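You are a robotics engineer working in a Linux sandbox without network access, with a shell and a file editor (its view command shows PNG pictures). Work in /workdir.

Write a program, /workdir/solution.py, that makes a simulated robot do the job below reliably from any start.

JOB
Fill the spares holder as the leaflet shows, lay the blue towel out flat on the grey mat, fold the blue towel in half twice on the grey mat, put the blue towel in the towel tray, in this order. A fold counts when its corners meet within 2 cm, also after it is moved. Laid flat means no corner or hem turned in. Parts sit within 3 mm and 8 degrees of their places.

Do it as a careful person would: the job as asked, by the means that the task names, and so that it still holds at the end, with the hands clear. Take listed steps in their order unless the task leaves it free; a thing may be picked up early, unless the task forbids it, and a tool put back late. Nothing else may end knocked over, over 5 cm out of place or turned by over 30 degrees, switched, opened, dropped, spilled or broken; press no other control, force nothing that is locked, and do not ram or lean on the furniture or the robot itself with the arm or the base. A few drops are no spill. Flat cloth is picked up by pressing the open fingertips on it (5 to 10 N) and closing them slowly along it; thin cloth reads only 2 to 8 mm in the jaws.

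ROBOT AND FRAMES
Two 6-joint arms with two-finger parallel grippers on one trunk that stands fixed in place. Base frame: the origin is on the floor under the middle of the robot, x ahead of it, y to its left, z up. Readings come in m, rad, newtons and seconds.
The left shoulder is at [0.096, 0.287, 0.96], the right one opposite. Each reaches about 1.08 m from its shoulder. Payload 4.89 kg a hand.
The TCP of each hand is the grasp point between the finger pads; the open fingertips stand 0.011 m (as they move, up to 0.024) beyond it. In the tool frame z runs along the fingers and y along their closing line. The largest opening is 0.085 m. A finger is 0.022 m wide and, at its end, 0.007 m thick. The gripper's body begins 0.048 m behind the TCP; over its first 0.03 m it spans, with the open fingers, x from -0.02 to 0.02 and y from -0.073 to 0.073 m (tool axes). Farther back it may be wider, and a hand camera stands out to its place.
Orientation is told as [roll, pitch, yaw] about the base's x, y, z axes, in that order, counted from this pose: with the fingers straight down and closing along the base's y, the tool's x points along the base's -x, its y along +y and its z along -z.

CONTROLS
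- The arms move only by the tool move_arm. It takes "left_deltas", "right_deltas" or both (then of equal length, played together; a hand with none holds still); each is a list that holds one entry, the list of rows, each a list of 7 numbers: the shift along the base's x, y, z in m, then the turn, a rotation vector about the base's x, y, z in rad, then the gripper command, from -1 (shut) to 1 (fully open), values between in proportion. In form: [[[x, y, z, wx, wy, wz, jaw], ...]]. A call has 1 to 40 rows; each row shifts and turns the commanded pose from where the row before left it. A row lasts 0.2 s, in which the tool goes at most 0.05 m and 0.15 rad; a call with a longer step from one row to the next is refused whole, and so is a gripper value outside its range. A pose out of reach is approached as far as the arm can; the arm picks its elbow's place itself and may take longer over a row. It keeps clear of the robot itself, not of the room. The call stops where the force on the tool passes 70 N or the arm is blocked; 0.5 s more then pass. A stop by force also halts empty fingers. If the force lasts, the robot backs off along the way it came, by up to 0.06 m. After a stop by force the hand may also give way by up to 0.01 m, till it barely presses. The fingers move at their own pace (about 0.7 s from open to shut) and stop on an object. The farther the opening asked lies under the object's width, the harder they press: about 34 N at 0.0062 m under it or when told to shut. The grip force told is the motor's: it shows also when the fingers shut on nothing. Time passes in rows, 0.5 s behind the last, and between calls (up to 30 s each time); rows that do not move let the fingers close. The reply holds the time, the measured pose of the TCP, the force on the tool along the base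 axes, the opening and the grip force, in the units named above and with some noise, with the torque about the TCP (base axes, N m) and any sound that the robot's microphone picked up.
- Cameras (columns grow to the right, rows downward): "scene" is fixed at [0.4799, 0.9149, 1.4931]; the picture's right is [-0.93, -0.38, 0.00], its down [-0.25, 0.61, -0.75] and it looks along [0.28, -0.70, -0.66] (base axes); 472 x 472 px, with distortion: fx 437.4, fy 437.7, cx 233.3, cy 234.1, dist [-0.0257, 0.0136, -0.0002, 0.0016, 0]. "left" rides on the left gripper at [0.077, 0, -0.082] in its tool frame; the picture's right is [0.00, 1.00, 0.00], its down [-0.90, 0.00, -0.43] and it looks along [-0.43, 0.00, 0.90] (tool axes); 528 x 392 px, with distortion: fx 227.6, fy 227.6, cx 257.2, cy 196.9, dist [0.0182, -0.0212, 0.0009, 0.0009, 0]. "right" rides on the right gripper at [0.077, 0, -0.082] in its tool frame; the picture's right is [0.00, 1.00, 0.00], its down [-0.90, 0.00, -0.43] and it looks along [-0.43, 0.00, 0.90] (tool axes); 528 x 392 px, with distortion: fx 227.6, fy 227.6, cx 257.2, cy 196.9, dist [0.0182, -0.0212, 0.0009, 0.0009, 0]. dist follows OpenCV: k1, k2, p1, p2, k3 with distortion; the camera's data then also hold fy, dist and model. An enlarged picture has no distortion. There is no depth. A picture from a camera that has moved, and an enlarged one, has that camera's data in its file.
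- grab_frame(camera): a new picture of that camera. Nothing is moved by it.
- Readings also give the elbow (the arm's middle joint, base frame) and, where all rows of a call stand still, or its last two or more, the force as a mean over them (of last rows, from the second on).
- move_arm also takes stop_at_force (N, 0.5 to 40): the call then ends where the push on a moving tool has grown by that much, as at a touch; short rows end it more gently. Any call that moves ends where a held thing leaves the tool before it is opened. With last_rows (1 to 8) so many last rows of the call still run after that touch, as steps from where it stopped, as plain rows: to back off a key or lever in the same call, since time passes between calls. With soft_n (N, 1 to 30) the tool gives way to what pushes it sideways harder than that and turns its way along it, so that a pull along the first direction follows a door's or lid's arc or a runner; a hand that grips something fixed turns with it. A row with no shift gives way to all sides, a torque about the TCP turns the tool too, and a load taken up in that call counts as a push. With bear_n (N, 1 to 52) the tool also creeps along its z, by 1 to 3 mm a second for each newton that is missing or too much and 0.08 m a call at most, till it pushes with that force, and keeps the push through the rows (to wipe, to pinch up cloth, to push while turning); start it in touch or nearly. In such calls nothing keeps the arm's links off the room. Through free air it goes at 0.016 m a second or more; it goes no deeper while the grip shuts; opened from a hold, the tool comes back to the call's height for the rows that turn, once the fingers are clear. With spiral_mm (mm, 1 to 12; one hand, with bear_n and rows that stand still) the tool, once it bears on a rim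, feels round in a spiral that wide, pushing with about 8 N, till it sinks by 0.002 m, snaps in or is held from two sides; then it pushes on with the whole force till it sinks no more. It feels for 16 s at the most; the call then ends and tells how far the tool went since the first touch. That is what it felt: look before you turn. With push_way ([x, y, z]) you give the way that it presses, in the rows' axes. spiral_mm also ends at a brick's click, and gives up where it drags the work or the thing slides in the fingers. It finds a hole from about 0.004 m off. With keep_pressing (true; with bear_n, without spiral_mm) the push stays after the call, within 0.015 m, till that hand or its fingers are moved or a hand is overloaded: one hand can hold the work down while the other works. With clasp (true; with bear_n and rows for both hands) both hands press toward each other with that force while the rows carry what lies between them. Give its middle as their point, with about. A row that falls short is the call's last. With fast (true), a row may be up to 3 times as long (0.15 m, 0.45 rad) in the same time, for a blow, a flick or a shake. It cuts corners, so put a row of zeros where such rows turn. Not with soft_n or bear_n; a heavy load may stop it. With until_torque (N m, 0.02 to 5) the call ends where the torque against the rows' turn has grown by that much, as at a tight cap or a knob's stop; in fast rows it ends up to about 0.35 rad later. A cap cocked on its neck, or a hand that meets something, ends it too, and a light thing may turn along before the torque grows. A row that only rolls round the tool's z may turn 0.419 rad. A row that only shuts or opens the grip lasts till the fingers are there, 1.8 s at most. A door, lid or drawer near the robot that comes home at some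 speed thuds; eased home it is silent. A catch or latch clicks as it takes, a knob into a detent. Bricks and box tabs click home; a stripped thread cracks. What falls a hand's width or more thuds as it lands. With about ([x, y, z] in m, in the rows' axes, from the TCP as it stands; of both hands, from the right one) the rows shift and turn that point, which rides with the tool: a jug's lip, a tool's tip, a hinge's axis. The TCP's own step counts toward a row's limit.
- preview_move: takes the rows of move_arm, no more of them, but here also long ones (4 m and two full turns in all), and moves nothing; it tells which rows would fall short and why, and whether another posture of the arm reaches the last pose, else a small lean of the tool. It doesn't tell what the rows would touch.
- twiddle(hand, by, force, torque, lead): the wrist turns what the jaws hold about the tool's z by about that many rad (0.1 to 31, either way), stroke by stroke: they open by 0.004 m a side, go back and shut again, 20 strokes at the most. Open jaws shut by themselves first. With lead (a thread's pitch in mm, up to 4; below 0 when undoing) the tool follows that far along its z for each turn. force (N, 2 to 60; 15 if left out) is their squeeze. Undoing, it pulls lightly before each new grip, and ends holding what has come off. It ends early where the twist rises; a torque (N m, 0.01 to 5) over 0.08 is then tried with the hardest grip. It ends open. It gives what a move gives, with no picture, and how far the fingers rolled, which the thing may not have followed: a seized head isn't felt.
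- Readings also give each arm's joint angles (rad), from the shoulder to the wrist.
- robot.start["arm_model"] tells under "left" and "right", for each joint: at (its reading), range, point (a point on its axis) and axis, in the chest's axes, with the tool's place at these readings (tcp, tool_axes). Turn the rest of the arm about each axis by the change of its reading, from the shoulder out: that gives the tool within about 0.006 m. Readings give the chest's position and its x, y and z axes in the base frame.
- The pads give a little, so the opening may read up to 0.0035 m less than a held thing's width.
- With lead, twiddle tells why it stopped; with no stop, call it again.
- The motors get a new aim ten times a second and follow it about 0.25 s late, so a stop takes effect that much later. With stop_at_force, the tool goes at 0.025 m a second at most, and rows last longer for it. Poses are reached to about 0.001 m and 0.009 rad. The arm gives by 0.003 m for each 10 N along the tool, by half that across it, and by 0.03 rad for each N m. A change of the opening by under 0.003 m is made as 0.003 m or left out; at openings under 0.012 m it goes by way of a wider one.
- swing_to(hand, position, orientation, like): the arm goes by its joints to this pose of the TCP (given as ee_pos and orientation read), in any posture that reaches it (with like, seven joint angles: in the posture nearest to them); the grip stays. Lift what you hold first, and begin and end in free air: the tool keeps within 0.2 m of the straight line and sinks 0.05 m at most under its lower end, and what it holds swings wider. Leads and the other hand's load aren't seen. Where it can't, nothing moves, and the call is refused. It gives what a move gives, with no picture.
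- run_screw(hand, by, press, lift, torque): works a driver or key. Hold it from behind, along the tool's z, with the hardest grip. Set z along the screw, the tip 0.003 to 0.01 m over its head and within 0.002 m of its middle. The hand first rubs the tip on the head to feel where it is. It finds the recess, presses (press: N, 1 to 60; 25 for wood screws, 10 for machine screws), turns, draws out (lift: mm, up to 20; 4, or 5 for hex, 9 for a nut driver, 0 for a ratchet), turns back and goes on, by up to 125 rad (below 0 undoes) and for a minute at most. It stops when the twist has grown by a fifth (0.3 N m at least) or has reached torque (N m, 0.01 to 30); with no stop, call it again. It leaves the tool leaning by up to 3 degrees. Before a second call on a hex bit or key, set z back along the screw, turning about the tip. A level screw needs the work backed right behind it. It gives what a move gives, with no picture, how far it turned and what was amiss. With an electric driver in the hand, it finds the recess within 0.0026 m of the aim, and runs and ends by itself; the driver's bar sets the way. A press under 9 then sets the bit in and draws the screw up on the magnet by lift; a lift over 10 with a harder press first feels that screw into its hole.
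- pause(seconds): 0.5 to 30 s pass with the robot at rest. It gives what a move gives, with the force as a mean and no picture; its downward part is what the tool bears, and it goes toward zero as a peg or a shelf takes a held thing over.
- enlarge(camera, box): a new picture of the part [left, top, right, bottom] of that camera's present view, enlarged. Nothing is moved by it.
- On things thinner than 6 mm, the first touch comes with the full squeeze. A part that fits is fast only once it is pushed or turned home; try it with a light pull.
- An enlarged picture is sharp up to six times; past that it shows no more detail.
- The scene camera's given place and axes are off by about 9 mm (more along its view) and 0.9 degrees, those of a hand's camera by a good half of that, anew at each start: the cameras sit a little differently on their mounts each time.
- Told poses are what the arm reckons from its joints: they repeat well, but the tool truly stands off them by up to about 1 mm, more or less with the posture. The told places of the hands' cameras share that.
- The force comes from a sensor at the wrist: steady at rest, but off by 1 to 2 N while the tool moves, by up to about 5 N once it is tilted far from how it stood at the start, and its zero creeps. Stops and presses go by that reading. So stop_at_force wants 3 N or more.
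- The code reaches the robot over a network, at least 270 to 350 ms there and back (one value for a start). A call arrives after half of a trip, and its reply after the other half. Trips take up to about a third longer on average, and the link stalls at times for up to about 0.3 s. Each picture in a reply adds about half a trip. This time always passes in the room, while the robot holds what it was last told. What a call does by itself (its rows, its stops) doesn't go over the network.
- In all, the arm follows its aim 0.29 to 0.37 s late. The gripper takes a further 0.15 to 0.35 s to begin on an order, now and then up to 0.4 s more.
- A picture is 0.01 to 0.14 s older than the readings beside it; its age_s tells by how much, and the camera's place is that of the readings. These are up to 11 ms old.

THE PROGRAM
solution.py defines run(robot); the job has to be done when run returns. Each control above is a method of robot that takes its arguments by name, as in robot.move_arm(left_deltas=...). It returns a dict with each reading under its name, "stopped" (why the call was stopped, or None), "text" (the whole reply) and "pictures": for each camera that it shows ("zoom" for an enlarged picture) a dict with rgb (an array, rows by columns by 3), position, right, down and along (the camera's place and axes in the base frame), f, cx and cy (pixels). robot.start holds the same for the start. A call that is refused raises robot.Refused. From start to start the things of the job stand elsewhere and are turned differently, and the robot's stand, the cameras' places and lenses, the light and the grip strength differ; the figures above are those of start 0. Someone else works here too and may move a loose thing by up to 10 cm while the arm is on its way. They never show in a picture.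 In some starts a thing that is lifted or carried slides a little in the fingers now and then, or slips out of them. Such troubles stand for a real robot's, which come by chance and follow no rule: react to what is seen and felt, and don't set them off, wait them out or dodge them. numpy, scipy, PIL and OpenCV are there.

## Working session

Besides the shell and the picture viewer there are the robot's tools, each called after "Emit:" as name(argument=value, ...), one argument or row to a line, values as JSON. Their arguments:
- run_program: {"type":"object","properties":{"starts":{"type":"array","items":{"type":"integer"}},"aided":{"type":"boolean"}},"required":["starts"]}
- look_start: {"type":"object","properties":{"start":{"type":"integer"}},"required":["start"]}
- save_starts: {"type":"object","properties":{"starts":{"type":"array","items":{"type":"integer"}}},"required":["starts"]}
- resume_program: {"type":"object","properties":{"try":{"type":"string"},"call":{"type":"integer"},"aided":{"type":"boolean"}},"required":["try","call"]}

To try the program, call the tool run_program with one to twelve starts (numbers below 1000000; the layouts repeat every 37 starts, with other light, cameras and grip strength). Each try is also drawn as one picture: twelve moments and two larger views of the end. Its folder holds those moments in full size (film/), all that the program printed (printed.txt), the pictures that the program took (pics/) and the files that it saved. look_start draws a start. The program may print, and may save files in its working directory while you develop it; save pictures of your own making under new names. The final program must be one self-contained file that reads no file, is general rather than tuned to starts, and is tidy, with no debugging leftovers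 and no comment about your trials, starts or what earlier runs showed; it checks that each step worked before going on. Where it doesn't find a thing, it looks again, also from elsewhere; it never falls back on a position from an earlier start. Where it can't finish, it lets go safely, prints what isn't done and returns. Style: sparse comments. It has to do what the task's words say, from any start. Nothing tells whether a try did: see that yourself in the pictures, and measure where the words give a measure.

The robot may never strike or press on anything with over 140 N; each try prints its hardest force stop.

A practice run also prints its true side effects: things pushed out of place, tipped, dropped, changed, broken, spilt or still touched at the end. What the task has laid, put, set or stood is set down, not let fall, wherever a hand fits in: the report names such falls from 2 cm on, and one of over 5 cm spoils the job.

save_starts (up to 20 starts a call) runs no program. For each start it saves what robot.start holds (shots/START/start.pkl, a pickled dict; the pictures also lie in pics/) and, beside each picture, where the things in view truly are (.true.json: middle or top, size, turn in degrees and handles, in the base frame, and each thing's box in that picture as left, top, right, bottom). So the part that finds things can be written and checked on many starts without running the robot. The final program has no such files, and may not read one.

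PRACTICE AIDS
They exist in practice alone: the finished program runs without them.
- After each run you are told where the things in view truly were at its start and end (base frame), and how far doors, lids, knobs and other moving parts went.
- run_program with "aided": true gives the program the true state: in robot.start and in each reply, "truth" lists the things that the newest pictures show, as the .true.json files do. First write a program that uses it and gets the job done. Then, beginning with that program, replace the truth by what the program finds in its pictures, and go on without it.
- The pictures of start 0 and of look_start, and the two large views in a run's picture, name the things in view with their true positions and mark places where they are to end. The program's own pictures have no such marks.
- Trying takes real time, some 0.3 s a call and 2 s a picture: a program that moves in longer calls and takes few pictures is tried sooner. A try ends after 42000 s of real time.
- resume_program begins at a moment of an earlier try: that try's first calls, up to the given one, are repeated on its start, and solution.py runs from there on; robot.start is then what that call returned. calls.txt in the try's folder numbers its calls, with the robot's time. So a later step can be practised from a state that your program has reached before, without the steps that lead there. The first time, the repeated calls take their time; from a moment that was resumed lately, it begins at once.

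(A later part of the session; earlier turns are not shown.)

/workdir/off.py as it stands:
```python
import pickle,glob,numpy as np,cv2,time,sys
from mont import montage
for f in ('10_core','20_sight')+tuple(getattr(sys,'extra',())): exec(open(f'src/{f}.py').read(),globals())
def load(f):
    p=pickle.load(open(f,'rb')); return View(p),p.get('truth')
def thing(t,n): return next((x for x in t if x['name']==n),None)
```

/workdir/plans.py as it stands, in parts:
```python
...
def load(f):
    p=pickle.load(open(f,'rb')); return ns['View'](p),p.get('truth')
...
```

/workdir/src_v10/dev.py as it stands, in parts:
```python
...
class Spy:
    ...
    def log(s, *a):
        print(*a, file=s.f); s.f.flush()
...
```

```bash
cd /workdir; cat src/10_core.py
```

```text
import contextlib
import itertools
from collections import namedtuple

import cv2
import numpy as np
from scipy import ndimage
from scipy.optimize import least_squares
from scipy.spatial.transform import Rotation

STEPS = ["fill the spares holder", "lay the towel out flat", "fold the towel in half twice", "put the towel in the tray"]
HANDS = ("left", "right")
SIDE = {"left": 1.0, "right": -1.0}
OTHER = {"left": "right", "right": "left"}
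TOOL_DOWN = np.diag([-1.0, 1.0, -1.0])
UP = np.array([0.0, 0.0, 1.0])
FULL_OPEN = 0.085
CAMERA_PLACE = np.array([0.077, 0, -0.082])
CAMERA_AXES = np.array([[0, 1, 0], [-0.903, 0, -0.43], [-0.43, 0, 0.903]])


class Trouble(Exception):
    """A step did not work out."""


def unit(v):
    v = np.asarray(v, float)
    return v / max(np.linalg.norm(v), 1e-9)


def heading(angle):
    return np.array([np.cos(angle), np.sin(angle)])


def bearing(v):
    return float(np.arctan2(v[1], v[0]))


def across(v):
    return np.array([-v[1], v[0]])


def wrap(angle, period=2 * np.pi):
    return (angle + period / 2) % period - period / 2


def distance(a, b):
    return float(np.linalg.norm(np.subtract(a, b)))


def pose(xy, z, yaw=0.0, lean=(0.0, 0.0)):
    """x, y, z, yaw, and the horizontal way in which the fingers lean (rad)."""
    return np.array([xy[0], xy[1], z, yaw, lean[0], lean[1]], float)


def turn_of(p):
    return Rotation.from_rotvec([p[5], -p[4], 0]) * Rotation.from_rotvec([0, 0, p[3]])


def axes_of(p):
    return turn_of(p).as_matrix() @ TOOL_DOWN


def tip_length(width):
    """How far the fingertips stand beyond the TCP at this opening."""
    return float(np.interp(width, [0, 0.02, 0.043, 0.065, 0.085], [0.024, 0.0236, 0.0215, 0.0175, 0.011]))


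def raised(p, dz):
    return p + np.array([0, 0, dz, 0, 0, 0])


def shifted(p, xy, dz=0.0):
    return p + np.array([xy[0], xy[1], dz, 0, 0, 0])


def fingertips(p, width=0.0):
    return p[:3] + axes_of(p)[:, 2] * tip_length(width)


def tip_pose(xy, z, yaw, lean, width):
    """The pose with the fingertips at xy and their lowest edge at z."""
    p = pose(xy, z, yaw, lean)
    axes = axes_of(p)
    p[:3] -= axes[:, 2] * tip_length(width)
    p[2] += abs(axes[2, 0]) * 0.011 + abs(axes[2, 1]) * (width / 2 + 0.007)
    return p


class Arms:
    """Both arms: straight moves through poses, reach, and pictures."""

    def __init__(self, robot):
        self.robot = robot
        self.reading = robot.start
        self.aim = {h: np.zeros(6) for h in HANDS}
        self.opening = {h: min(robot.start[h + "_gripper_width"], FULL_OPEN) for h in HANDS}
        chest = np.array(robot.start["chest position"])
        self.root = {h: chest + robot.start["arm_model"][h]["point"][0] for h in HANDS}
        self.mount = {h: np.zeros(6) for h in HANDS}
        self.sync()

    def measured(self, hand):
        turn = Rotation.from_euler("xyz", self.reading[hand + "_orientation"])
        fingers = turn.apply([0, 0, -1])
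        lean = unit(fingers[:2]) * np.arccos(np.clip(-fingers[2], -1, 1))
        yaw = (Rotation.from_rotvec([lean[1], -lean[0], 0]).inv() * turn).as_rotvec()[2]
        yaw = self.aim[hand][3] + wrap(yaw - self.aim[hand][3])
        return np.array([*self.reading[hand + "_ee_pos"], yaw, *lean])

    def sync(self, hands=HANDS):
        for h in hands:
            self.aim[h] = self.measured(h)

    def width(self, hand):
        return self.reading[hand + "_gripper_width"]

    def force(self, hand):
        return np.array(self.reading[hand + "_ft_force"], float)

    def wrist(self, hand, p):
        """The wrist's first joint as seen from the arm's root, and the way in which the arm points."""
        fingers = axes_of(p)[:, 2]
        wrist = p[:3] - 0.242 * fingers - self.root[hand]
        offset = np.arcsin(min(1.0, 0.134 / np.hypot(*wrist[:2])))
        out = np.append(heading(bearing(wrist) + SIDE[hand] * offset), 0)
        return wrist - 0.1 * unit(np.cross(fingers, np.cross(UP, out))), out

    def spare_reach(self, hand, p):
        """Metres by which the arm could still stretch in pose p."""
        wrist, out = self.wrist(hand, p)
        return 0.817 - float(np.hypot(wrist @ out, wrist[2]))

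    def elbow(self, hand, p):
        wrist, out = self.wrist(hand, p)
        stretch = np.hypot(wrist @ out, wrist[2])
        rise = np.arctan2(wrist[2], wrist @ out) + np.arccos(min((stretch ** 2 + 0.027) / (0.85 * stretch), 1))
        return 0.425 * (np.cos(rise) * out + np.sin(rise) * UP)

    def spare_bend(self, hand, p):
        """The angle by which the wrist could still bend up in pose p."""
        wrist, out = self.wrist(hand, p)
        forearm, fingers = wrist - self.elbow(hand, p), axes_of(p)[:, 2]
        return 3.19 + np.arctan2(forearm[2], forearm @ out) - np.arctan2(fingers @ out, -fingers[2])

    def balls(self, hand, p, width):
        """Rows of x, y, z and radius that cover the arm from the elbow on."""
        (wrist, out), elbow = self.wrist(hand, p), self.elbow(hand, p)
        aside = SIDE[hand] * np.cross(UP, out)
        arm = [*(elbow - k * aside for k in (0.08, 0.16)), *np.linspace(elbow, wrist + 0.127 * aside, 7), *(wrist + k * aside for k in (-0.02, 0.05, 0.15))]
        tool = [(0, 0, -back, 0.047) for back in (0.12, 0.16, 0.2, 0.24, 0.27)] + [(*CAMERA_PLACE, 0.035)]
        tool += [(0, side * (width / 2 + y), z, r) for side in (1, -1) for y, z, r in ((0.003, 0.01, 0.014), (0.012, -0.025, 0.02))]
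        tool += [(0, side * (0.035 + width / 6), -0.065, 0.027) for side in (1, -1)]
        tool = np.array(tool)
        return np.r_[np.c_[arm + self.root[hand], [0.053] * len(arm)], np.c_[p[:3] + tool[:, :3] @ axes_of(p).T, tool[:, 3]]]

    def clearance(self, poses, widths):
        a, b = (self.balls(h, poses[h], widths[h]) for h in HANDS)
        return float((np.linalg.norm(a[:, None, :3] - b[:, :3], axis=-1) - a[:, 3:] - b[:, 3]).min())

    def outward(self, hand, xy):
        return unit(np.asarray(xy)[:2] - self.root[hand][:2])

    def tips(self, hand, xy, z, yaw=None, lean=(0.0, 0.0), width=0.0, way=None):
        """The pose with the fingertips at xy and their lowest edge at z, leaning on as the reach needs."""
        yaw = self.aim[hand][3] if yaw is None else yaw
        way = self.outward(hand, xy) if way is None else way
        for extra in np.arange(0, 1.2, 0.02):
            p = tip_pose(xy, z, yaw, lean + way * extra, width)
            if self.spare_reach(hand, raised(p, 0.015)) > 0.016:
                return p
        raise Trouble(f"the {hand} hand can't reach {np.round(xy, 2)}")

    def above(self, hand, p, dz):
        tips = fingertips(p)
        return self.tips(hand, tips[:2], tips[2] + dz, p[3], p[4:])

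    def rows(self, legs):
        """The rows for these legs; refuses those that would bring the arms against each other."""
        rows = {h: [] for h in HANDS if any(h in leg or h + "_width" in leg for leg in legs)}
        aim, opening = dict(self.aim), dict(self.opening)
        least = min(self.clearance(aim, opening) - 0.002, 0.0)
        for leg in legs:
            goal = {h: leg.get(h, aim[h]) for h in HANDS}
            width = {h: leg.get(h + "_width", opening[h]) for h in HANDS}
            count = leg.get("rows", 1)
            for h in rows:
                change = goal[h] - aim[h]
                turn = abs(change[3]) + np.hypot(*change[4:])
                count = max(count, np.linalg.norm(change[:3]) / leg.get("step", 0.048), turn / 0.145)
            for left in range(int(np.ceil(count - 1e-6)), 0, -1):
                for h in rows:
                    step = (goal[h] - aim[h]) / left
                    turn = (turn_of(aim[h] + step) * turn_of(aim[h]).inv()).as_rotvec()
                    aim[h] = aim[h] + step
                    opening[h] = opening[h] + (width[h] - opening[h]) / left if leg.get("gently") else width[h]
                    rows[h].append([float(v) for v in (*step[:3], *turn, np.clip(2 * opening[h] / FULL_OPEN - 1, -1, 1))])
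                if self.clearance(aim, opening) < least:
                    raise Trouble("the hands would get in each other's way")
        self.aim, self.opening = aim, opening
        return rows

    def move(self, *legs, **options):
        """Each leg is a dict of goal poses and widths. Returns why it stopped, or None."""
        rows = self.rows(legs)
        count = len(next(iter(rows.values())))
        for first in range(0, count, 40):
            deltas = {h + "_deltas": [r[first:first + 40]] for h, r in rows.items()}
            try:
                self.reading = self.robot.move_arm(**deltas, **options)
                stopped = self.reading["stopped"]
            except self.robot.Refused as refusal:
                stopped = f"refused: {refusal}"
            if not stopped and "approached as far as" in self.reading["text"]:
                stopped = "out of reach"
            if stopped:
                self.sync(rows)
                return stopped
        for h in rows:
            free = np.linalg.norm(self.force(h)) < 3.5
            if "bear_n" in options or (free and distance(self.measured(h)[:3], self.aim[h][:3]) > 0.002):
                self.sync([h])
        return None

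    def withdraw(self):
        """Open both hands and bring them up and back, clear of the work."""
        self.move({h + "_width": max(self.opening[h], self.width(h) + 0.012, 0.03) for h in HANDS})
        with contextlib.suppress(Trouble):
            self.move({h: self.above(h, self.aim[h], 0.06) for h in HANDS}, {h: pose((0.52, SIDE[h] * 0.36), 1.06) for h in HANDS})

    def look_at(self, hand, point, half):
        """An enlarged picture that reaches half pixels to each side of the point."""
        p = self.measured(hand)
        local = CAMERA_AXES @ (axes_of(p).T @ (point - p[:3]) - CAMERA_PLACE)
        u, v = local[:2] / local[2] * 228 + [262, 196]
        left, top = np.clip(u - half, 0, 527 - 2 * half), np.clip(v - 0.75 * half, 0, 391 - 1.5 * half)
        return self.look(hand, [left, top, left + 2 * half, top + 1.5 * half])

    def look(self, camera, box=None):
        if box is None:
            picture = self.robot.grab_frame(camera=camera)["pictures"][camera]
        else:
            picture = self.robot.enlarge(camera=camera, box=[int(v) for v in box])["pictures"]["zoom"]
        return View(picture, self.mount.get(camera))


class View:
    """A picture with its camera; mount is the camera's error in its own axes (shift, turn)."""

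    def __init__(self, picture, mount=None):
        self.rgb = np.asarray(picture["rgb"], np.uint8)
        self.told_place = np.array(picture["position"], float)
        told = np.array([picture[k] for k in ("right", "down", "along")], float).T
        self.told_axes = Rotation.from_matrix(told).as_matrix()
        f = picture["f"]
        self.matrix = np.array([[f, 0, picture["cx"]], [0, picture.get("fy", f), picture["cy"]], [0, 0, 1]])
        self.dist = np.array(picture.get("dist", np.zeros(5)), float)
        self.set_mount(np.zeros(6) if mount is None else mount)

    def set_mount(self, mount):
        self.place = self.told_place + self.told_axes @ mount[:3]
        self.axes = self.told_axes @ Rotation.from_rotvec(mount[3:]).as_matrix()

    def project(self, points):
        local = (np.asarray(points, float) - self.place) @ self.axes
        depth = np.maximum(local[..., 2], 1e-3)
        x, y = local[..., 0] / depth, local[..., 1] / depth
        k1, k2, p1, p2, _ = self.dist
        r2 = np.minimum(x * x + y * y, 2.6)
        gain = 1 + k1 * r2 + k2 * r2 * r2
        u = x * gain + 2 * p1 * x * y + p2 * (r2 + 2 * x * x)
        v = y * gain + 2 * p2 * x * y + p1 * (r2 + 2 * y * y)
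        return np.stack([u, v], -1) * self.matrix[[0, 1], [0, 1]] + self.matrix[:2, 2]

    def rays(self, pixels):
        pixels = np.asarray(pixels, float)
        flat = cv2.undistortPoints(pixels.reshape(-1, 1, 2), self.matrix, self.dist).reshape(-1, 2)
        return (np.c_[flat, np.ones(len(flat))] @ self.axes.T).reshape(*pixels.shape[:-1], 3)

    def on_level(self, pixels, z):
        rays = self.rays(pixels)
        return (self.place + rays * ((z - self.place[2]) / rays[..., 2:]))[..., :2]

    def plan(self, grid, z, image=None):
        """The picture as seen from straight above at height z."""
        pixels = self.project(grid.points(z)).astype(np.float32)
        return cv2.remap(self.rgb if image is None else image, pixels, None, cv2.INTER_LINEAR)


class Grid:
    """A map of the table: rows run toward the robot, columns to its right."""

    def __init__(self, middle, half, cell):
        self.cell = cell
        self.origin = np.asarray(middle, float)[:2] + half
        self.shape = tuple(int(n) for n in np.round(2 * np.broadcast_to(half, 2) / cell) + 1)

    def points(self, z):
        rows, columns = np.indices(self.shape)
        xy = self.place(np.stack([columns, rows], -1))
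        return np.dstack([xy, np.full(self.shape, z)])

    def place(self, pixels):
        return self.origin - np.asarray(pixels, float)[..., ::-1] * self.cell

    def pixel(self, xy):
        return ((self.origin - np.asarray(xy, float)[..., :2]) / self.cell)[..., ::-1]
```

```bash
cd /workdir; cat src/dev.py | head -110; cat t_tr.py; ls runs/035_start40 runs/035_start40/pics | head -30
```

```text
import time, pickle, json
class Spy:
    def __init__(s, robot):
        s._r = robot; s.start = robot.start; s.Refused = robot.Refused; s.n = 0; s.t0 = time.time()
        s.f = open('log.txt', 'w'); s.truth = robot.start.get('truth', [])
    def log(s, *a):
        print(*a, file=s.f); s.f.flush()
    def thing(s, name):
        for t in s.truth:
            if t['name'] == name: return t
    def __getattr__(s, name):
        fn = getattr(s._r, name)
        def call(**kw):
            s.n += 1
            try: r = fn(**kw)
            except s.Refused as e:
                s.log(s.n, name, 'REFUSED', e); raise
            s.truth = r.get('truth', s.truth)
            msg = f"{s.n} {name} wall {time.time()-s.t0:.0f}"
            if 't' in r:
                msg += f" t {r['t']}"
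                for h in ('left', 'right'):
                    if h + '_deltas' in kw or name == 'pause':
                        msg += f" | {h[0]} {r[h+'_ee_pos']} F {r[h+'_ft_force']} w {r[h+'_gripper_width']}"
                msg += ' ' + str({k: v for k, v in kw.items() if 'deltas' not in k} or '')
                extra = [l for l in r['text'].split('\n') if not l.startswith(('t:', 'left_', 'right_', 'chest', 'left joints', 'right joints'))]
                if r['stopped']: msg += ' STOP ' + r['stopped'][:200]
                elif extra: msg += ' TEXT ' + ' / '.join(extra)[:200]
            t = s.thing('blue towel')
            if t and 'truth' in r and r.get('pictures'): msg += f" towel {t['own_corners']} open {t['lies_open']} top {t['top_z']}"
            s.log(msg)
            for cam, p in r.get('pictures', {}).items():
                pickle.dump(dict(p, truth=r.get('truth')), open(f'p{s.n:03d}_{kw.get("camera")}_{cam}.pkl', 'wb'))
            return r
        return call
def dump(name, img, marks=(), grid=None):
    img = np.ascontiguousarray(img).copy()
    if img.ndim == 2: img = np.dstack([img.astype(np.uint8) * 255] * 3)
    for k, m in enumerate(marks):
        c = tuple(int(v) for v in (grid.pixel(m) if grid else m))
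        cv2.circle(img, c, 4, (255, 0, 0), 1); cv2.putText(img, str(k), (c[0] + 5, c[1]), 0, 0.45, (255, 255, 0))
    cv2.imwrite(f'd_{name}.png', img[..., ::-1])
def dev_note(self, kind, *a):
    r = self.arms.robot
    t = r.thing('blue towel')
    if kind == 'survey':
        s = a[0]; q = s.quad(); img = s.image.copy()
        cv2.polylines(img, [np.int32([s.grid.pixel(h[0]) for h in s.hems()])], True, (0, 255, 0), 1)
        c0 = int(np.clip(s.grid.pixel(s.middle)[0] - 260, 0, img.shape[1] - 520))
        for k, m in enumerate(t['own_corners'] if t else []):
            c = tuple(np.int32(s.grid.pixel(m))); cv2.circle(img, c, 4, (255, 0, 0), 1); cv2.putText(img, str(k), (c[0] + 5, c[1]), 0, 0.5, (255, 255, 0))
        dump(f'{r.n:03d}', img[80:, c0:c0 + 520])
        msg = f'# survey {r.n} share {s.share:.3f} truth {t and t["lies_open"]}'
        if s.share > 0.8:
            ideal = s.hem_crossings(); k = np.argmax(ideal @ [1, 1]); ideal = np.roll(ideal, -k, 0)
            for p, tip in zip(ideal, np.roll(q, -k, 0)):
                c = min(np.array(t['own_corners']), key=lambda c: distance(c[:2], p)) if t else np.array([*p, 0.744])
                msg += ' | %.0f/%.0f z%.0f' % ((tip - p) @ unit(ideal.mean(0) - p) * 1000, distance(c[:2], p) * 1000, (c[2] - .744) * 1000)
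            msg += f' {np.round(np.linalg.norm(ideal - np.roll(ideal, 1, 0), axis=1) * 1000).astype(int)} skew {(distance(*ideal[::2]) - distance(*ideal[1::2])) * 1000:.0f} mid {np.round((q.mean(0) - self.mat) * 1000).astype(int)} {"FLAT" * bool(s.is_flat())}'
        r.log(msg)
    elif kind == 'peek':
        for h in a[0]: self.arms.look_at(h, fingertips(self.arms.aim[h]) - [0, 0, 0.01], 130)
    elif kind == 'stage':
        self.arms.look_at('left', fingertips(self.arms.aim['left']) - [0, 0, 0.01], 130); t = r.thing('blue towel')
        c = np.array(t['own_corners']) if t else np.zeros((4, 3)); c = c[np.argsort(-c[:, 1])] if a[0] in ('hung',) else c
        if a[0] == 'hung': self.order = np.argsort(-np.array(t['own_corners'])[:, 1]) if t else range(4)
        else: c = c[getattr(self, 'order', np.arange(4))]
        M = np.array([[.707, -.707, 0], [.707, .707, 0], [0, 0, 1]])
        r.log('# stage', a[0], r.n, *[np.round(M @ d * 1000).astype(int) for d in ((c[0] - c[1], c[2] - c[3]) if a[0] in ('hung', 'laid', 'opened', 'fold1') else c - [*c[:2, :2].mean(0), self.mat_z])])
    elif kind == 'result':
        c = np.array(t['own_corners']) if t else np.zeros((4, 3)); ref = a[1]
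        r.log('# result', a[0], r.n, 'gaps', sorted(int(round(distance(p, q) * 1000)) for p, q in itertools.combinations(c, 2)), [np.round((p - [*min(ref, key=lambda x: distance(x, p[:2])), self.mat_z]) * 1000).astype(int).tolist() for p in c])
    else:
        extra = []
        if kind == 'tip' and t: extra = ['true', np.round(min((np.array(c)[:2] - a[1] for c in t['own_corners']), key=np.linalg.norm) * 1000)]
        if kind == 'tray' and r.thing('towel tray'): extra = ['true', np.round((np.array(r.thing('towel tray').get('top', r.thing('towel tray').get('centre')))[:2] - a[0]) * 1000)]
        r.log('#', kind, r.n, *[np.round(v, 4 if np.max(np.abs(v)) < 1.3 else 1) if isinstance(v, (float, np.floating, np.ndarray)) else v for v in a], *extra)
TowelWork.note = dev_note
def log_bench(B):
    A = B.arms
    A.robot.log('# mounts', {h: np.round(m, 5).tolist() for h, m in A.mount.items()}, 'grey', {h: g.tolist() for h, g in B.grey.items()}, 'mat', B.mat.tolist())
def resume(robot, run):
    import re
    spy = Spy(robot); st = dict(robot.start)
    if 'chest position' not in st or 'left_gripper_width' not in st:
        st.update(robot.pause(seconds=0.5))
    st.setdefault('arm_model', {'left': {'point': [[0.06, 0.42, 0]]}, 'right': {'point': [[0.06, -0.42, 0]]}})
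    spy.start = st
    mounts, grey, mat = [eval(x) for x in re.match(r'# mounts (.*) grey (.*) mat (.*)', run).groups()]
    A = Arms(spy); A.mount = {h: np.array(m) for h, m in mounts.items()}
    B = Bench.__new__(Bench); B.arms = A; B.set_height(0.74); B.mat = np.array(mat); B.grey = grey; B.edge = mat[0] - 0.225
    return A, B
NAMES = {'wide torch cup': 'wide cup', 'gas lens': 'gas lens', 'small torch cup': 'small cup', 'torch back cap': 'back cap'}
def parts_note(self, kind, *a):
    r = self.arms.robot; T = [t for t in r.truth if t['name'] in NAMES]
    def err(name, xy):
        d = [np.array(t['centre'][:2]) - xy[:2] for t in T if NAMES[t['name']] == name]
        return np.round(min(d, key=np.linalg.norm) * 1000, 1).tolist() if d else None
    if kind == 'parts':
        r.log('# parts', r.n, [(p.kind.name[0], round(float(p.score), 2), 'up' if p.axis[2] > .5 else 'LYING', (lambda e: e if e is None or np.hypot(*e) > 4 else '')(err(p.kind.name, middle_of(p)))) for p in a[0]], np.round(self.middle - self.bench.mat, 4), np.round(self.turn, 4))
    else:
        r.log('#', kind, r.n, *[np.round(v, 4 if abs(np.max(v)) < 1 else 2) if isinstance(v, (float, np.floating, np.ndarray)) else v for v in a], *(['err', err(a[0], a[1])] if kind == 'pick' else []))
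HolderWork.note = parts_note
import re,glob,sys,numpy as np
for d in sorted(glob.glob(f'runs/{sys.argv[1]}_start*')):
    last=None
    for l in open(d+'/log.txt'):
        m=re.match(r'# result (fold2|tray) \d+ gaps (\[.*?\]) (\[\[.*\]\])',l)
        if not m: continue
        g,c=eval(m[2]),np.array(eval(m[3]),float)
        if m[1]=='fold2': last=(g,c)
        elif last:
            b=np.argmin(last[1][:,2]); a=np.pi/4; R=np.array([[np.cos(a),-np.sin(a),0],[np.sin(a),np.cos(a),0],[0,0,1]])
            o=np.argsort(last[1][:,2])
            before=(last[1]-last[1][b])@R.T; after=c-c[b]
            print(d[5:], last[0][-1],'->',g[-1],'| moved',*[np.round(after[k]-before[k]).astype(int) for k in o[1:]],'| end',*[np.round(after[k]).astype(int) for k in o[1:]],'bottom at',c[b].astype(int)); last=None
runs/035_start40:
calls.txt
d_137.png
d_149.png
d_172.png
d_191.png
d_196.png
d_210.png
d_227.png
d_263.png
d_281.png
film
film.png
log.txt
p002_left_left.pkl
p003_right_right.pkl
p008_left_left.pkl
p009_right_right.pkl
p011_left_left.pkl
p012_right_right.pkl
p014_left_left.pkl
p015_right_right.pkl
p017_left_left.pkl
p018_right_right.pkl
p021_left_zoom.pkl
p023_left_zoom.pkl
p025_left_zoom.pkl
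p027_left_zoom.pkl
p029_left_zoom.pkl
p034_left_zoom.pkl
```

```bash
cd /workdir; tail -40 runs/035_start40/log.txt | cut -c1-330
```

```text
261 grab_frame wall 1174 towel [[0.765, 0.139, 0.756], [0.768, 0.138, 0.745], [0.77, 0.138, 0.752], [0.764, 0.14, 0.753]] open 0.26 top 0.771
# tray 261 [ 0.968 -0.344] 0.7748 true [ 3. -1.]
262 move_arm wall 1175 t 619.8 | l [0.5797, 0.3596, 1.0399] F [0.6, 0.0, -0.1] w 0.0144 | r [0.6748, 0.0007, 1.0861] F [2.3, -0.3, 0.9] w 0.0851 
263 grab_frame wall 1176 towel [[0.765, 0.139, 0.756], [0.768, 0.138, 0.745], [0.77, 0.138, 0.752], [0.764, 0.14, 0.753]] open 0.26 top 0.771
# survey 263 share 0.252 truth 0.26
# result fold2 263 gaps [3, 6, 6, 7, 9, 11] [[-4, -1, 12], [-1, -2, 1], [1, -2, 8], [-5, 0, 9]]
# box 263 [140.3 169.6] 0.2521
264 move_arm wall 1178 t 623.7 | l [0.8349, 0.1399, 0.8881] F [1.5, -0.1, -0.4] w 0.0851 | r [0.5806, -0.3595, 1.0415] F [1.6, 0.4, -1.2] w 0.0851 
265 enlarge wall 1179 towel [[0.765, 0.139, 0.756], [0.768, 0.138, 0.745], [0.77, 0.138, 0.752], [0.764, 0.14, 0.753]] open 0.26 top 0.771
266 move_arm wall 1180 t 626.8 | l [0.6845, 0.1401, 0.8382] F [1.7, 0.1, -0.3] w 0.0851 | r [0.5806, -0.3595, 1.0405] F [1.2, 0.7, -0.5] w 0.0851 
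267 enlarge wall 1181 towel [[0.765, 0.139, 0.756], [0.768, 0.138, 0.745], [0.77, 0.138, 0.752], [0.764, 0.14, 0.753]] open 0.26 top 0.771
# gap 267 [8. 6.] @ [0.7685 0.14  ] [0. 1.]
268 move_arm wall 1183 t 630.8 | r [0.7971, -0.0509, 0.8793] F [1.0, 0.2, -1.1] w 0.0703 
269 enlarge wall 1184 towel [[0.765, 0.139, 0.756], [0.768, 0.138, 0.745], [0.77, 0.138, 0.752], [0.764, 0.14, 0.753]] open 0.26 top 0.771
# tip 269 right [ 0.795 -0.058] [-3.  2.] true [-25. 196.]
270 move_arm wall 1185 t 633.4 | r [0.795, -0.0476, 0.8188] F [0.9, 0.0, -0.6] w 0.0551 
271 move_arm wall 1188 t 634.6 | r [0.7949, -0.0478, 0.7707] F [1.1, 0.3, -1.2] w 0.0551 
272 move_arm wall 1196 t 636.5 | r [0.7946, -0.0474, 0.7667] F [-0.7, -0.7, 5.5] w 0.0559 {'bear_n': 6}
273 move_arm wall 1206 t 638.6 | r [0.7927, -0.0225, 0.7702] F [2.6, -2.7, 5.3] w 0.003 {'bear_n': 6}
274 move_arm wall 1212 t 639.9 | r [0.7909, -0.0209, 0.7838] F [1.2, 0.5, -1.8] w 0.003 
# grip 274 0.055 [('right', 0.003, 0.11)]
275 move_arm wall 1246 t 645.0 | r [1.0132, -0.3818, 0.7868] F [1.4, -0.4, 1.4] w 0.003 
276 move_arm wall 1253 t 646.5 | r [1.0132, -0.3817, 0.7868] F [1.4, -0.7, 1.1] w 0.0163 
277 move_arm wall 1259 t 649.0 | r [1.0398, -0.4037, 0.8517] F [2.1, -0.5, 1.6] w 0.0163 
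278 move_arm wall 1261 t 652.4 | l [0.5794, 0.3603, 1.0396] F [0.6, -0.8, -0.2] w 0.0851 | r [0.7946, -0.3313, 1.0856] F [1.9, -0.7, 1.4] w 0.0851 
279 grab_frame wall 1262 towel [[0.893, -0.284, 0.756], [0.874, -0.283, 0.745], [0.879, -0.279, 0.753], [0.892, -0.283, 0.753]] open 0.28 top 0.764
# tray 279 [ 0.968 -0.346] 0.7636 true [3. 1.]
280 move_arm wall 1263 t 654.8 | l [0.5795, 0.3602, 1.0395] F [0.3, -0.4, -0.5] w 0.0851 | r [0.7933, -0.3297, 1.0861] F [2.0, -1.0, 1.3] w 0.0851 
281 grab_frame wall 1263 towel [[0.893, -0.284, 0.756], [0.874, -0.283, 0.745], [0.879, -0.279, 0.753], [0.892, -0.283, 0.753]] open 0.28 top 0.764
# survey 281 share 0.272 truth 0.28
# result tray 281 gaps [3, 10, 14, 15, 20, 22] [[-75, 62, 12], [-94, 63, 1], [-89, 67, 9], [-76, 63, 9]]
# centre 281 [-8.4 -3. ] [93. 73.]
# box 281 [141. 174.] 0.2718
282 move_arm wall 1265 t 658.4 | l [0.5789, 0.3603, 1.0399] F [0.4, -0.5, -0.5] w 0.0851 | r [0.9432, -0.2835, 0.8887] F [1.3, 0.1, -0.2] w 0.0851 
283 enlarge wall 1266 towel [[0.893, -0.284, 0.756], [0.874, -0.283, 0.745], [0.879, -0.279, 0.753], [0.892, -0.283, 0.753]] open 0.28 top 0.764
284 move_arm wall 1267 t 661.4 | l [0.5789, 0.3604, 1.0399] F [0.6, -0.6, -1.0] w 0.0851 | r [0.7943, -0.2832, 0.8376] F [0.9, 0.1, -0.6] w 0.0851 
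285 enlarge wall 1268 towel [[0.893, -0.284, 0.756], [0.874, -0.283, 0.745], [0.879, -0.279, 0.753], [0.892, -0.283, 0.753]] open 0.28 top 0.764
# gap 285 [7. 2.] @ [ 0.8776 -0.2838] [-0.7071  0.7071]
286 move_arm wall 1269 t 663.8 | l [0.5792, 0.3606, 1.04] F [0.2, -0.6, -0.9] w 0.0851 | r [0.7931, -0.2835, 0.8388] F [1.1, 0.5, -0.6] w 0.0851 
287 move_arm wall 1270 t 667.4 | l [0.5192, 0.3599, 1.0601] F [0.2, -0.8, 0.4] w 0.0851 | r [0.5204, -0.3596, 1.0592] F [1.0, 0.2, -0.8] w 0.0851 
```

```bash
cd /workdir; cat pk.py; python3 - <<'E'
import pickle,glob,cv2,numpy as np
ims=[]
for r in ('035_start40','035_start43','035_start52','035_start49'):
    row=[]
    fs=sorted(glob.glob(f'runs/{r}/p*.pkl'))
    off=148 if '49' in r else 0
    for n in (263,269,281,283):
        f=[x for x in fs if f'/p{n+off:03d}_' in x]
        if not f: row.append(np.zeros((330,440,3),np.uint8)); continue
        p=pickle.load(open(f[0],'rb')); im=np.asarray(p['rgb'],np.uint8)
        if n in (263,281):
            b=im[...,2].astype(int)-im[...,0]>50; ys,xs=np.nonzero(b); cy,cx=int(np.median(ys)),int(np.median(xs)); im=im[max(cy-60,0):cy+60,max(cx-80,0):cx+80]
        row.append(cv2.resize(im,(440,330),interpolation=cv2.INTER_CUBIC))
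    ims.append(np.hstack(row))
cv2.imwrite('view/a.png',np.vstack(ims)[...,::-1])
E
```

```text
"""pk.py cols scale run:first:last ... -> the program's pictures between two calls"""
from off import *
import os
out=[]
for a in sys.argv[3:]:
    run,lo,hi=a.split(':')
    for f in sorted(glob.glob(f'runs/{run[:3]}_start{run[4:]}/p*.pkl')):
        n=int(os.path.basename(f)[1:].split('_')[0])
        if not int(lo)<=n<=int(hi): continue
        v,tr=load(f); im=np.clip(v.rgb.astype(float)*1.35,0,255).astype(np.uint8)
        t=thing(tr or [],'blue towel')
        if t:
            for k,p in enumerate(v.project(np.array(t['own_corners']))):
                if abs(p).max()<3000: cv2.circle(im,tuple(np.int32(p)),5,(255,0,0),1); cv2.putText(im,str(k),tuple(np.int32(p+5)),0,0.5,(255,255,0))
        out.append((cv2.resize(im,(528,392)),run+' '+os.path.basename(f)[1:-4]))
if os.path.exists('view/a.png'): os.remove('view/a.png')
montage([s[0] for s in out],'view/a.png',int(sys.argv[1]),float(sys.argv[2]),[s[1] for s in out])
```

View /workdir/view/a.png

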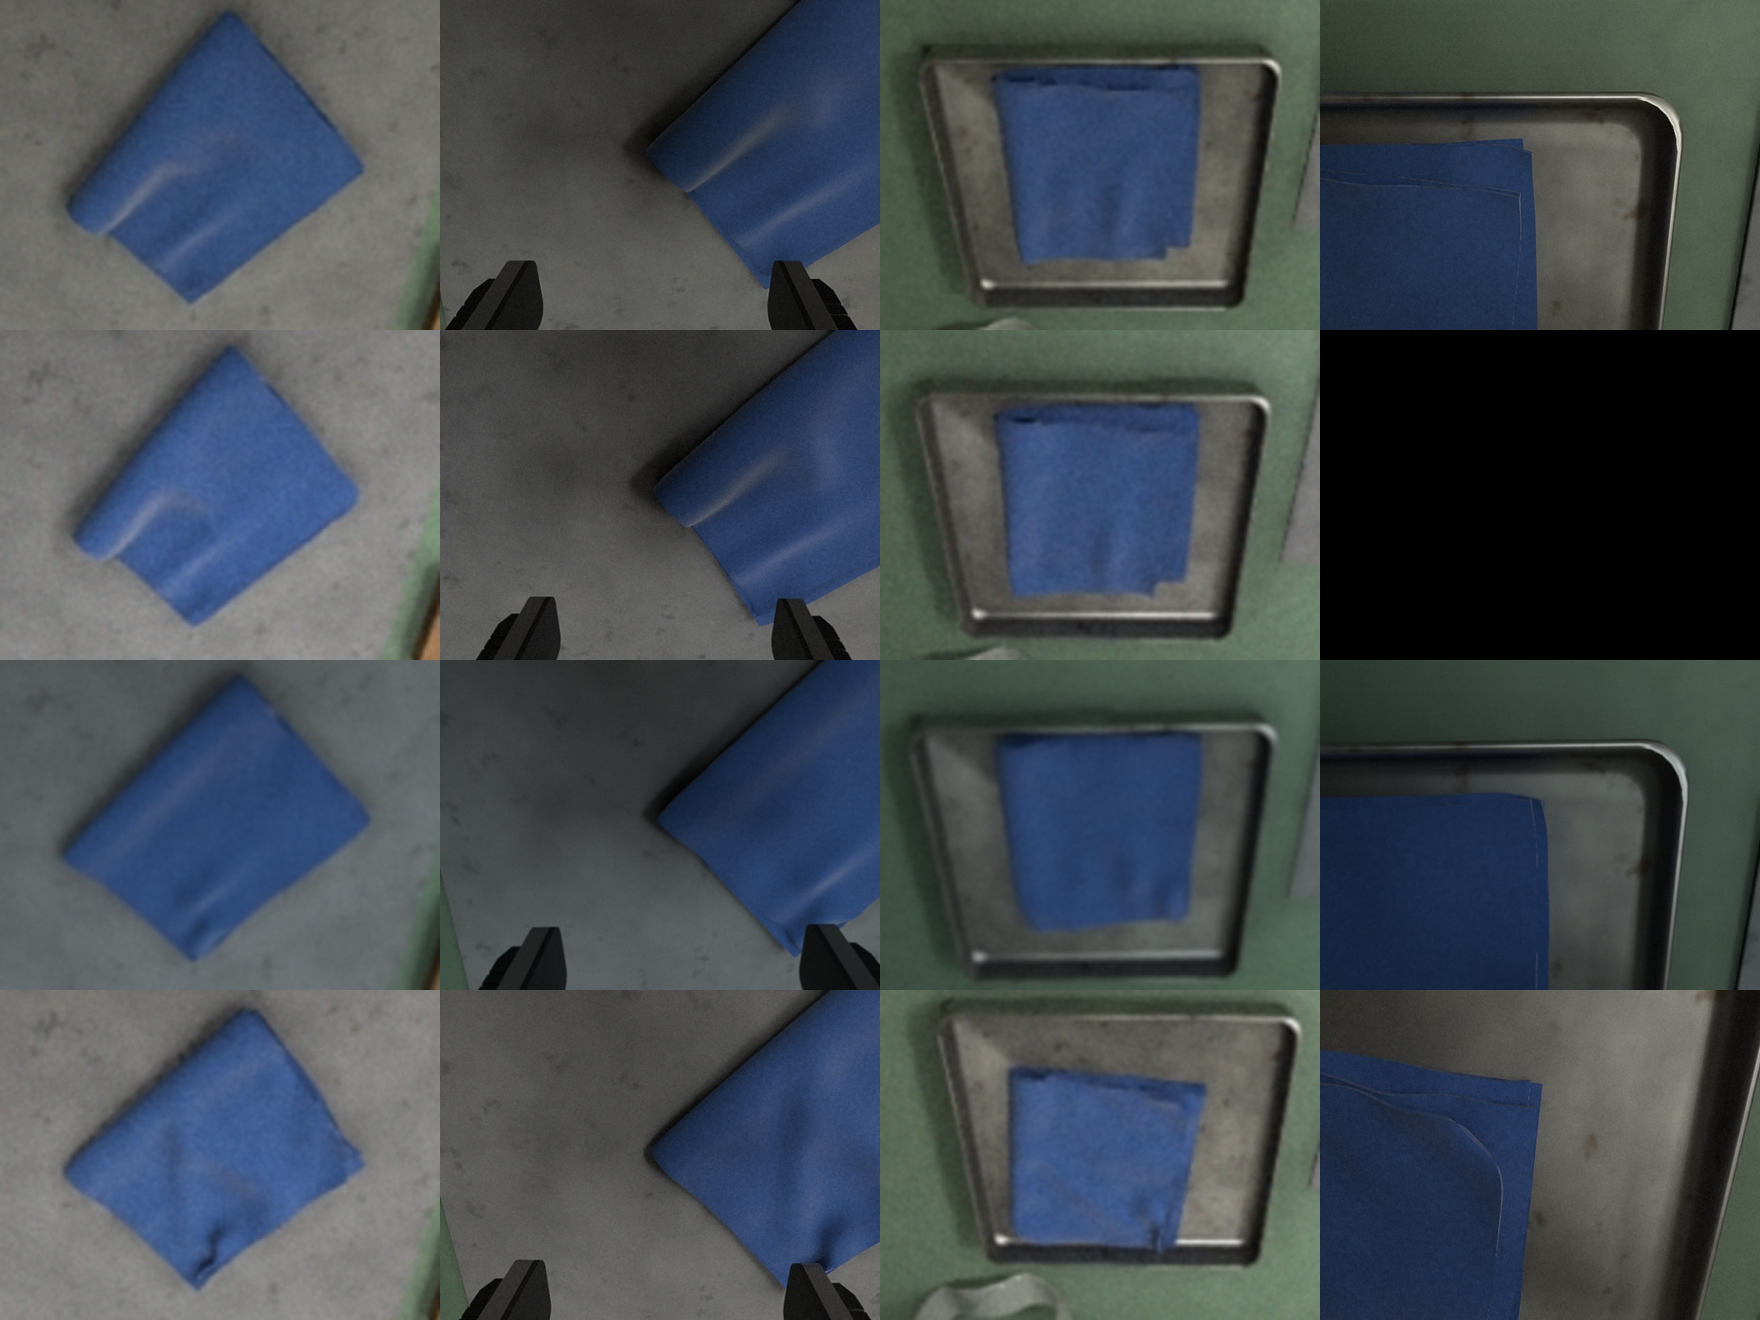

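```bash
cd /workdir; cat > t_tr2.py <<'E'
import re,glob,sys,numpy as np
rows=[]
for run in sys.argv[1:]:
  for d in sorted(glob.glob(f'runs/{run}_start*')):
    last=None; top=None; w=None; box=None
    for l in open(d+'/log.txt'):
        m=re.search(r'top ([\d.]+)$',l)
        if m: top=float(m[1])
        m=re.match(r"# grip \d+ 0.055 \[\('right', ([\d.]+)",l)
        if m: w=float(m[1])
        m=re.match(r"# box \d+ \[\s*([\d.]+)\s+([\d.]+)",l)
        if m and last and len(last)==3: last=(*last,(float(m[1]),float(m[2])))
        m=re.match(r'# result (fold2|tray) (\d+) gaps (\[.*?\]) (\[\[.*\]\])',l)
        if not m: continue
        g,c=eval(m[3]),np.array(eval(m[4]),float)
        if m[1]=='fold2': last=(g,c,(top,int(m[2])))
        elif last:
            b=np.argmin(last[1][:,2]); a=np.pi/4; R=np.array([[np.cos(a),-np.sin(a),0],[np.sin(a),np.cos(a),0],[0,0,1]])
            o=np.argsort(last[1][:,2])
            before=(last[1]-last[1][b])@R.T; after=c-c[b]
            mv=(after-before); k=o[-1]
            rows.append((mv[k][0],f"{d[5:8]}_{d[14:]}:{last[2][1]} top {(last[2][0]-.744)*1000:.0f} w {w*1000:.1f} box {last[3] if len(last)>3 else ''} moved {np.round(mv[k]).astype(int)} before {np.round(before[k]).astype(int)} gap {last[0][-1]}->{g[-1]} endtop {(top-.744)*1000:.0f}")); last=None
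for r in sorted(rows): print(r[1])
E
python3 t_tr2.py 033 034 035
```

```text
033_7:252 top 21 w 4.6 box (151.8, 170.0) moved [ 2 -1 -3] before [4 7 7] gap 44->43 endtop 19
035_50:417 top 20 w 3.6 box (142.7, 166.2) moved [ 2 -4  3] before [-5  8  5] gap 12->9 endtop 21
034_42:259 top 21 w 3.7 box (138.5, 166.1) moved [ 2 -3 -1] before [ 1 -1  9] gap 9->9 endtop 18
035_47:255 top 22 w 5.0 box (135.8, 165.5) moved [ 3 -5  2] before [1 1 5] gap 5->10 endtop 19
034_37:258 top 20 w 3.6 box (137.9, 165.5) moved [ 3 -6  3] before [-1  0  7] gap 7->12 endtop 17
033_24:275 top 25 w 5.5 box (137.8, 165.5) moved [ 4 -5  2] before [ 1  8 10] gap 13->13 endtop 24
034_30:257 top 22 w 2.7 box (136.5, 166.2) moved [ 4 -4  0] before [-1 -1  8] gap 8->10 endtop 18
034_35:288 top 19 w 3.9 box (135.9, 166.0) moved [ 5 -5  3] before [-1 -1  6] gap 6->12 endtop 17
034_34:254 top 21 w 3.5 box (136.5, 168.3) moved [ 5 -6  1] before [-3  6  7] gap 10->8 endtop 20
034_33:279 top 20 w 3.2 box (135.8, 166.9) moved [ 5 -1  1] before [-2  2  7] gap 8->9 endtop 20
033_21:269 top 21 w 3.0 box (139.3, 166.2) moved [ 5 -5  2] before [1 2 5] gap 5->10 endtop 18
035_49:411 top 23 w 2.8 box (141.1, 162.8) moved [ 6 -4  0] before [  6 -16   8] gap 19->25 endtop 19
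034_41:299 top 18 w 3.0 box (144.9, 163.4) moved [ 6 -5  1] before [-6  7  5] gap 13->7 endtop 29
035_46:254 top 28 w 2.8 box (150.6, 167.5) moved [ 6 -6  4] before [-8  9  4] gap 13->9 endtop 24
033_11:257 top 28 w 3.2 box (139.3, 166.9) moved [ 6 -5  1] before [-3  4  8] gap 9->10 endtop 19
035_52:263 top 22 w 3.7 box (136.5, 167.6) moved [6 2 2] before [-7 -3  8] gap 11->11 endtop 20
035_45:263 top 24 w 3.5 box (138.2, 164.5) moved [ 6 -5  0] before [-1  8  4] gap 9->7 endtop 21
034_32:472 top 21 w 3.2 box (140.5, 164.0) moved [ 7 -5  3] before [-4  9  8] gap 13->12 endtop 19
033_10:250 top 21 w 5.5 box (143.1, 164.3) moved [ 7 -1  2] before [-3  6  5] gap 10->9 endtop 19
035_51:323 top 20 w 3.6 box (137.9, 166.9) moved [ 7 -6 -2] before [ 0 -1  8] gap 8->12 endtop 18
034_38:255 top 21 w 6.0 box (137.9, 165.4) moved [ 7 -4  0] before [-2  9  7] gap 12->12 endtop 21
033_22:259 top 21 w 3.3 box (137.9, 167.0) moved [ 7 -4  3] before [-2 -4 10] gap 11->16 endtop 18
034_29:255 top 20 w 3.9 box (136.8, 164.7) moved [ 7 -4  1] before [-4  1  7] gap 8->9 endtop 17
033_20:251 top 20 w 3.6 box (141.0, 165.8) moved [ 8 -6  1] before [-4  8  5] gap 22->22 endtop 22
035_50:263 top 24 w 3.6 box (140.3, 168.4) moved [ 8 -2  1] before [-3 -4  8] gap 9->12 endtop 25
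033_3:257 top 19 w 2.8 box (138.6, 164.0) moved [ 9 -3  1] before [ 1 -3  8] gap 9->15 endtop 19
034_27:265 top 20 w 3.1 box (148.9, 166.7) moved [10 -6  5] before [-6 18  4] gap 20->19 endtop 20
034_36:416 top 22 w 3.5 box (145.0, 161.9) moved [10 -3 -2] before [ 5 -4 21] gap 22->25 endtop 26
035_48:301 top 22 w 3.5 box (138.9, 168.6) moved [10 -4  0] before [-2  8  8] gap 11->12 endtop 20
033_2:254 top 18 w 6.0 box (141.4, 164.7) moved [11 -3 -5] before [ -9 -11   7] gap 16->14 endtop 24
034_32:291 top 21 w 3.2 box (144.8, 163.1) moved [12 -8  1] before [-5 11 10] gap 15->17 endtop 22
034_36:254 top 28 w 4.0 box (141.4, 168.3) moved [19 -7  4] before [-12  -2  13] gap 18->20 endtop 22
033_8:253 top 28 w 3.6 box (138.5, 169.4) moved [20 -2 -2] before [-4 -6 12] gap 14->20 endtop 18
035_43:263 top 27 w 4.9 box (140.7, 169.6) moved [21 -2  1] before [-2 -2  7] gap 10->21 endtop 20
035_40:263 top 27 w 3.0 box (140.3, 169.6) moved [22  0  0] before [-3 -1 11] gap 11->22 endtop 20
033_6:267 top 23 w 3.2 box (143.4, 166.2) moved [24 -3 -1] before [-6  6  6] gap 17->21 endtop 21
033_23:250 top 19 w 4.4 box (141.2, 168.9) moved [ 24  -9 -14] before [-13  23   8] gap 27->22 endtop 21
```

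```bash
cd /workdir; cat > f2v.py <<'E'
import pickle,glob,cv2,numpy as np,sys
ims=[]
for a in sys.argv[2:]:
    run,n=a.split(':'); r=f'{run[:3]}_start{run[4:]}'
    fs=sorted(glob.glob(f'runs/{r}/p{int(n):03d}_*.pkl'))
    p=pickle.load(open(fs[0],'rb')); im=np.asarray(p['rgb'],np.uint8)
    if 'zoom' not in fs[0]:
        b=im[...,2].astype(int)-im[...,0]>35; ys,xs=np.nonzero(b); cy,cx=int(np.median(ys)),int(np.median(xs)); im=im[max(cy-66,0):cy+66,max(cx-88,0):cx+88]
    im=cv2.resize(np.clip(im*1.3,0,255).astype(np.uint8),(360,270),interpolation=cv2.INTER_CUBIC); cv2.putText(im,a,(4,14),0,0.5,(255,255,0)); ims.append(im)
c=int(sys.argv[1])
while len(ims)%c: ims.append(ims[0]*0)
cv2.imwrite('view/a.png',np.vstack([np.hstack(ims[i:i+c]) for i in range(0,len(ims),c)])[...,::-1])
E
python3 f2v.py 4 034_36:254 033_8:253 033_6:267 033_23:250 035_46:254 033_11:257 033_24:275 035_45:263
```

```text
(no output)
```

View /workdir/view/a.png

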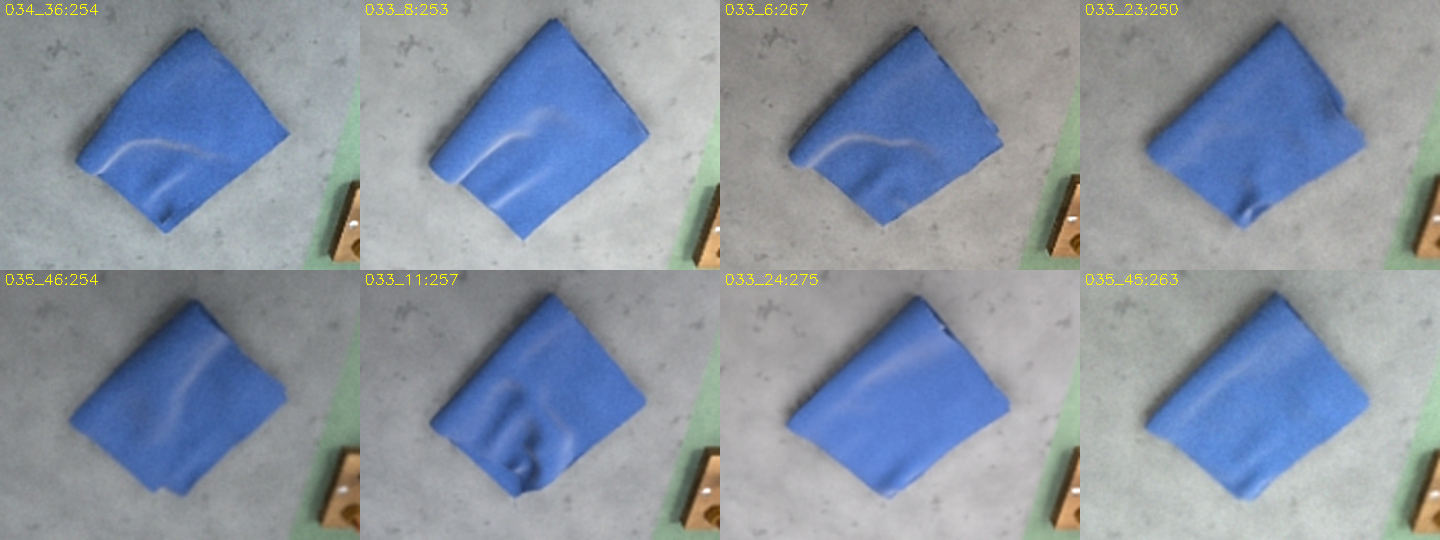

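```bash
cd /workdir; grep -l "resume(" exp/*.py; grep -h "^# mounts" runs/035_start40/log.txt; sed -n '265,269p' runs/035_start40/calls.txt | cut -c1-150; sed -n 1,172p src/20_sight.py | grep -n "class Bench" -A75
```

```text
# mounts {'left': [-0.00121, -0.00312, 0.00799, 0.00499, 0.01095, -0.00537], 'right': [0.00326, 0.00167, 0.00428, -0.01117, -0.0006, -0.00013]} grey {'left': [127.0, 126.0, 124.0], 'right': [114.0, 114.0, 109.0]} mat [0.8200000000000001, 0.0]
265 624.0 s enlarge
266 626.8 s move_arm
267 627.0 s enlarge
268 630.8 s move_arm
269 631.1 s enlarge
111:class Bench:
112-    """The table and the mat; finding them also sets up the hand cameras."""
113-
114-    def __init__(self, arms):
115-        self.arms = arms
116-        self.set_height(USUAL_TABLE_HEIGHT)
117-        self.find_mat()
118-        self.feel_height()
119-        self.set_up_cameras()
120-
121-    def set_height(self, table_z):
122-        self.table_z, self.mat_z = table_z, table_z + MAT_THICKNESS
123-
124-    def floor(self, xy):
125-        return np.where(np.abs(xy[..., :2] - self.mat).max(-1) < MAT / 2, self.mat_z, self.table_z)
126-
127-    def aside(self, hand):
128-        return pose([0.58, self.mat[1] + SIDE[hand] * 0.36], self.table_z + 0.3)
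129-
130-    def find_mat(self):
131-        arms = self.arms
132-        for x, y, lean in ((0.66, 0.2, 0.15), (0.6, 0.3, 0.25), (0.74, 0.15, 0.1)):
133-            arms.move({**{h: pose((x, SIDE[h] * y), self.table_z + 0.34, 0, (lean, 0)) for h in HANDS}, **{h + "_width": FULL_OPEN for h in HANDS}})
134-            self.first_shots = [(h, arms.look(h)) for h in HANDS]
135-            self.mat, score = self.mat_in(self.first_shots)
136-            if score > 0.45:
137-                return
138-        raise Trouble("the grey mat was not found")
139-
140-    def mat_in(self, shots):
141-        return find_rectangle([view for _, view in shots], Grid((0.85, 0), np.array([0.45, 0.55]), 0.002), self.mat_z, np.array([MAT, MAT]))
142-
143-    def near_edge(self):
144-        """The x at which the table ends on the robot's side."""
145-        grid = Grid(self.mat - [MAT / 2 + 0.06, 0], np.array([0.055, 0.15]), 0.001)
146-        green = np.mean([np.median(greenness(view.plan(grid, self.table_z)), axis=1) for _, view in self.first_shots], axis=0)
147-        row = np.argmax(green)
148-        row += np.argmax(green[row:] < green.max() / 2)
149-        return grid.place((0, row))[0] - EDGING
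150-
151-    def feel_height(self):
152-        arms = self.arms
153-        spots = {h: arms.tips(h, self.mat + [-0.1, SIDE[h] * 0.11], self.mat_z + 0.012, 0) for h in HANDS}
154-        arms.move({**{h: raised(p, 0.1) for h, p in spots.items()}, **{h + "_width": 0.0 for h in HANDS}}, {**spots, "step": 0.03})
155-        arms.move({**spots, "rows": 14}, bear_n=5)
156-        heights = [fingertips(arms.measured(h))[2] for h in HANDS if arms.force(h)[2] > 3]
157-        if heights:
158-            self.set_height(np.mean(heights) + 0.0002 - MAT_THICKNESS)
159-        arms.move({h: raised(p, 0.1) for h, p in spots.items()})
160-
161-    def set_up_cameras(self):
162-        arms, shots = self.arms, list(self.first_shots)
163-        for yaw, height, lean, x in ((1.4, 0.21, 0.0, -0.08), (0.0, 0.14, 0.4, -0.02), (-1.4, 0.21, 0.0, -0.08), (-2.8, 0.16, 0.0, -0.04)):
164-            leg = {h: pose(self.mat + [x, SIDE[h] * 0.19], self.table_z + height, SIDE[h] * yaw, (lean, 0)) for h in HANDS}
165-            arms.move({**leg, **{h + "_width": FULL_OPEN for h in HANDS}})
166-            shots += [(h, arms.look(h)) for h in HANDS]
167-        arms.mount = fit_mounts(shots, self.mat, self.mat_z)[0]
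168-        self.mat = self.mat_in(self.first_shots)[0]
169-        self.edge = self.near_edge()
170-        grid = Grid(self.mat, MAT / 2 - 0.02, 0.004)
171-        self.grey = {h: np.median(view.plan(grid, self.mat_z)[clear_of_fingers(view, grid.points(self.mat_z))], 0) for h, view in self.first_shots}
172-        arms.move({h: self.aside(h) for h in HANDS})
```

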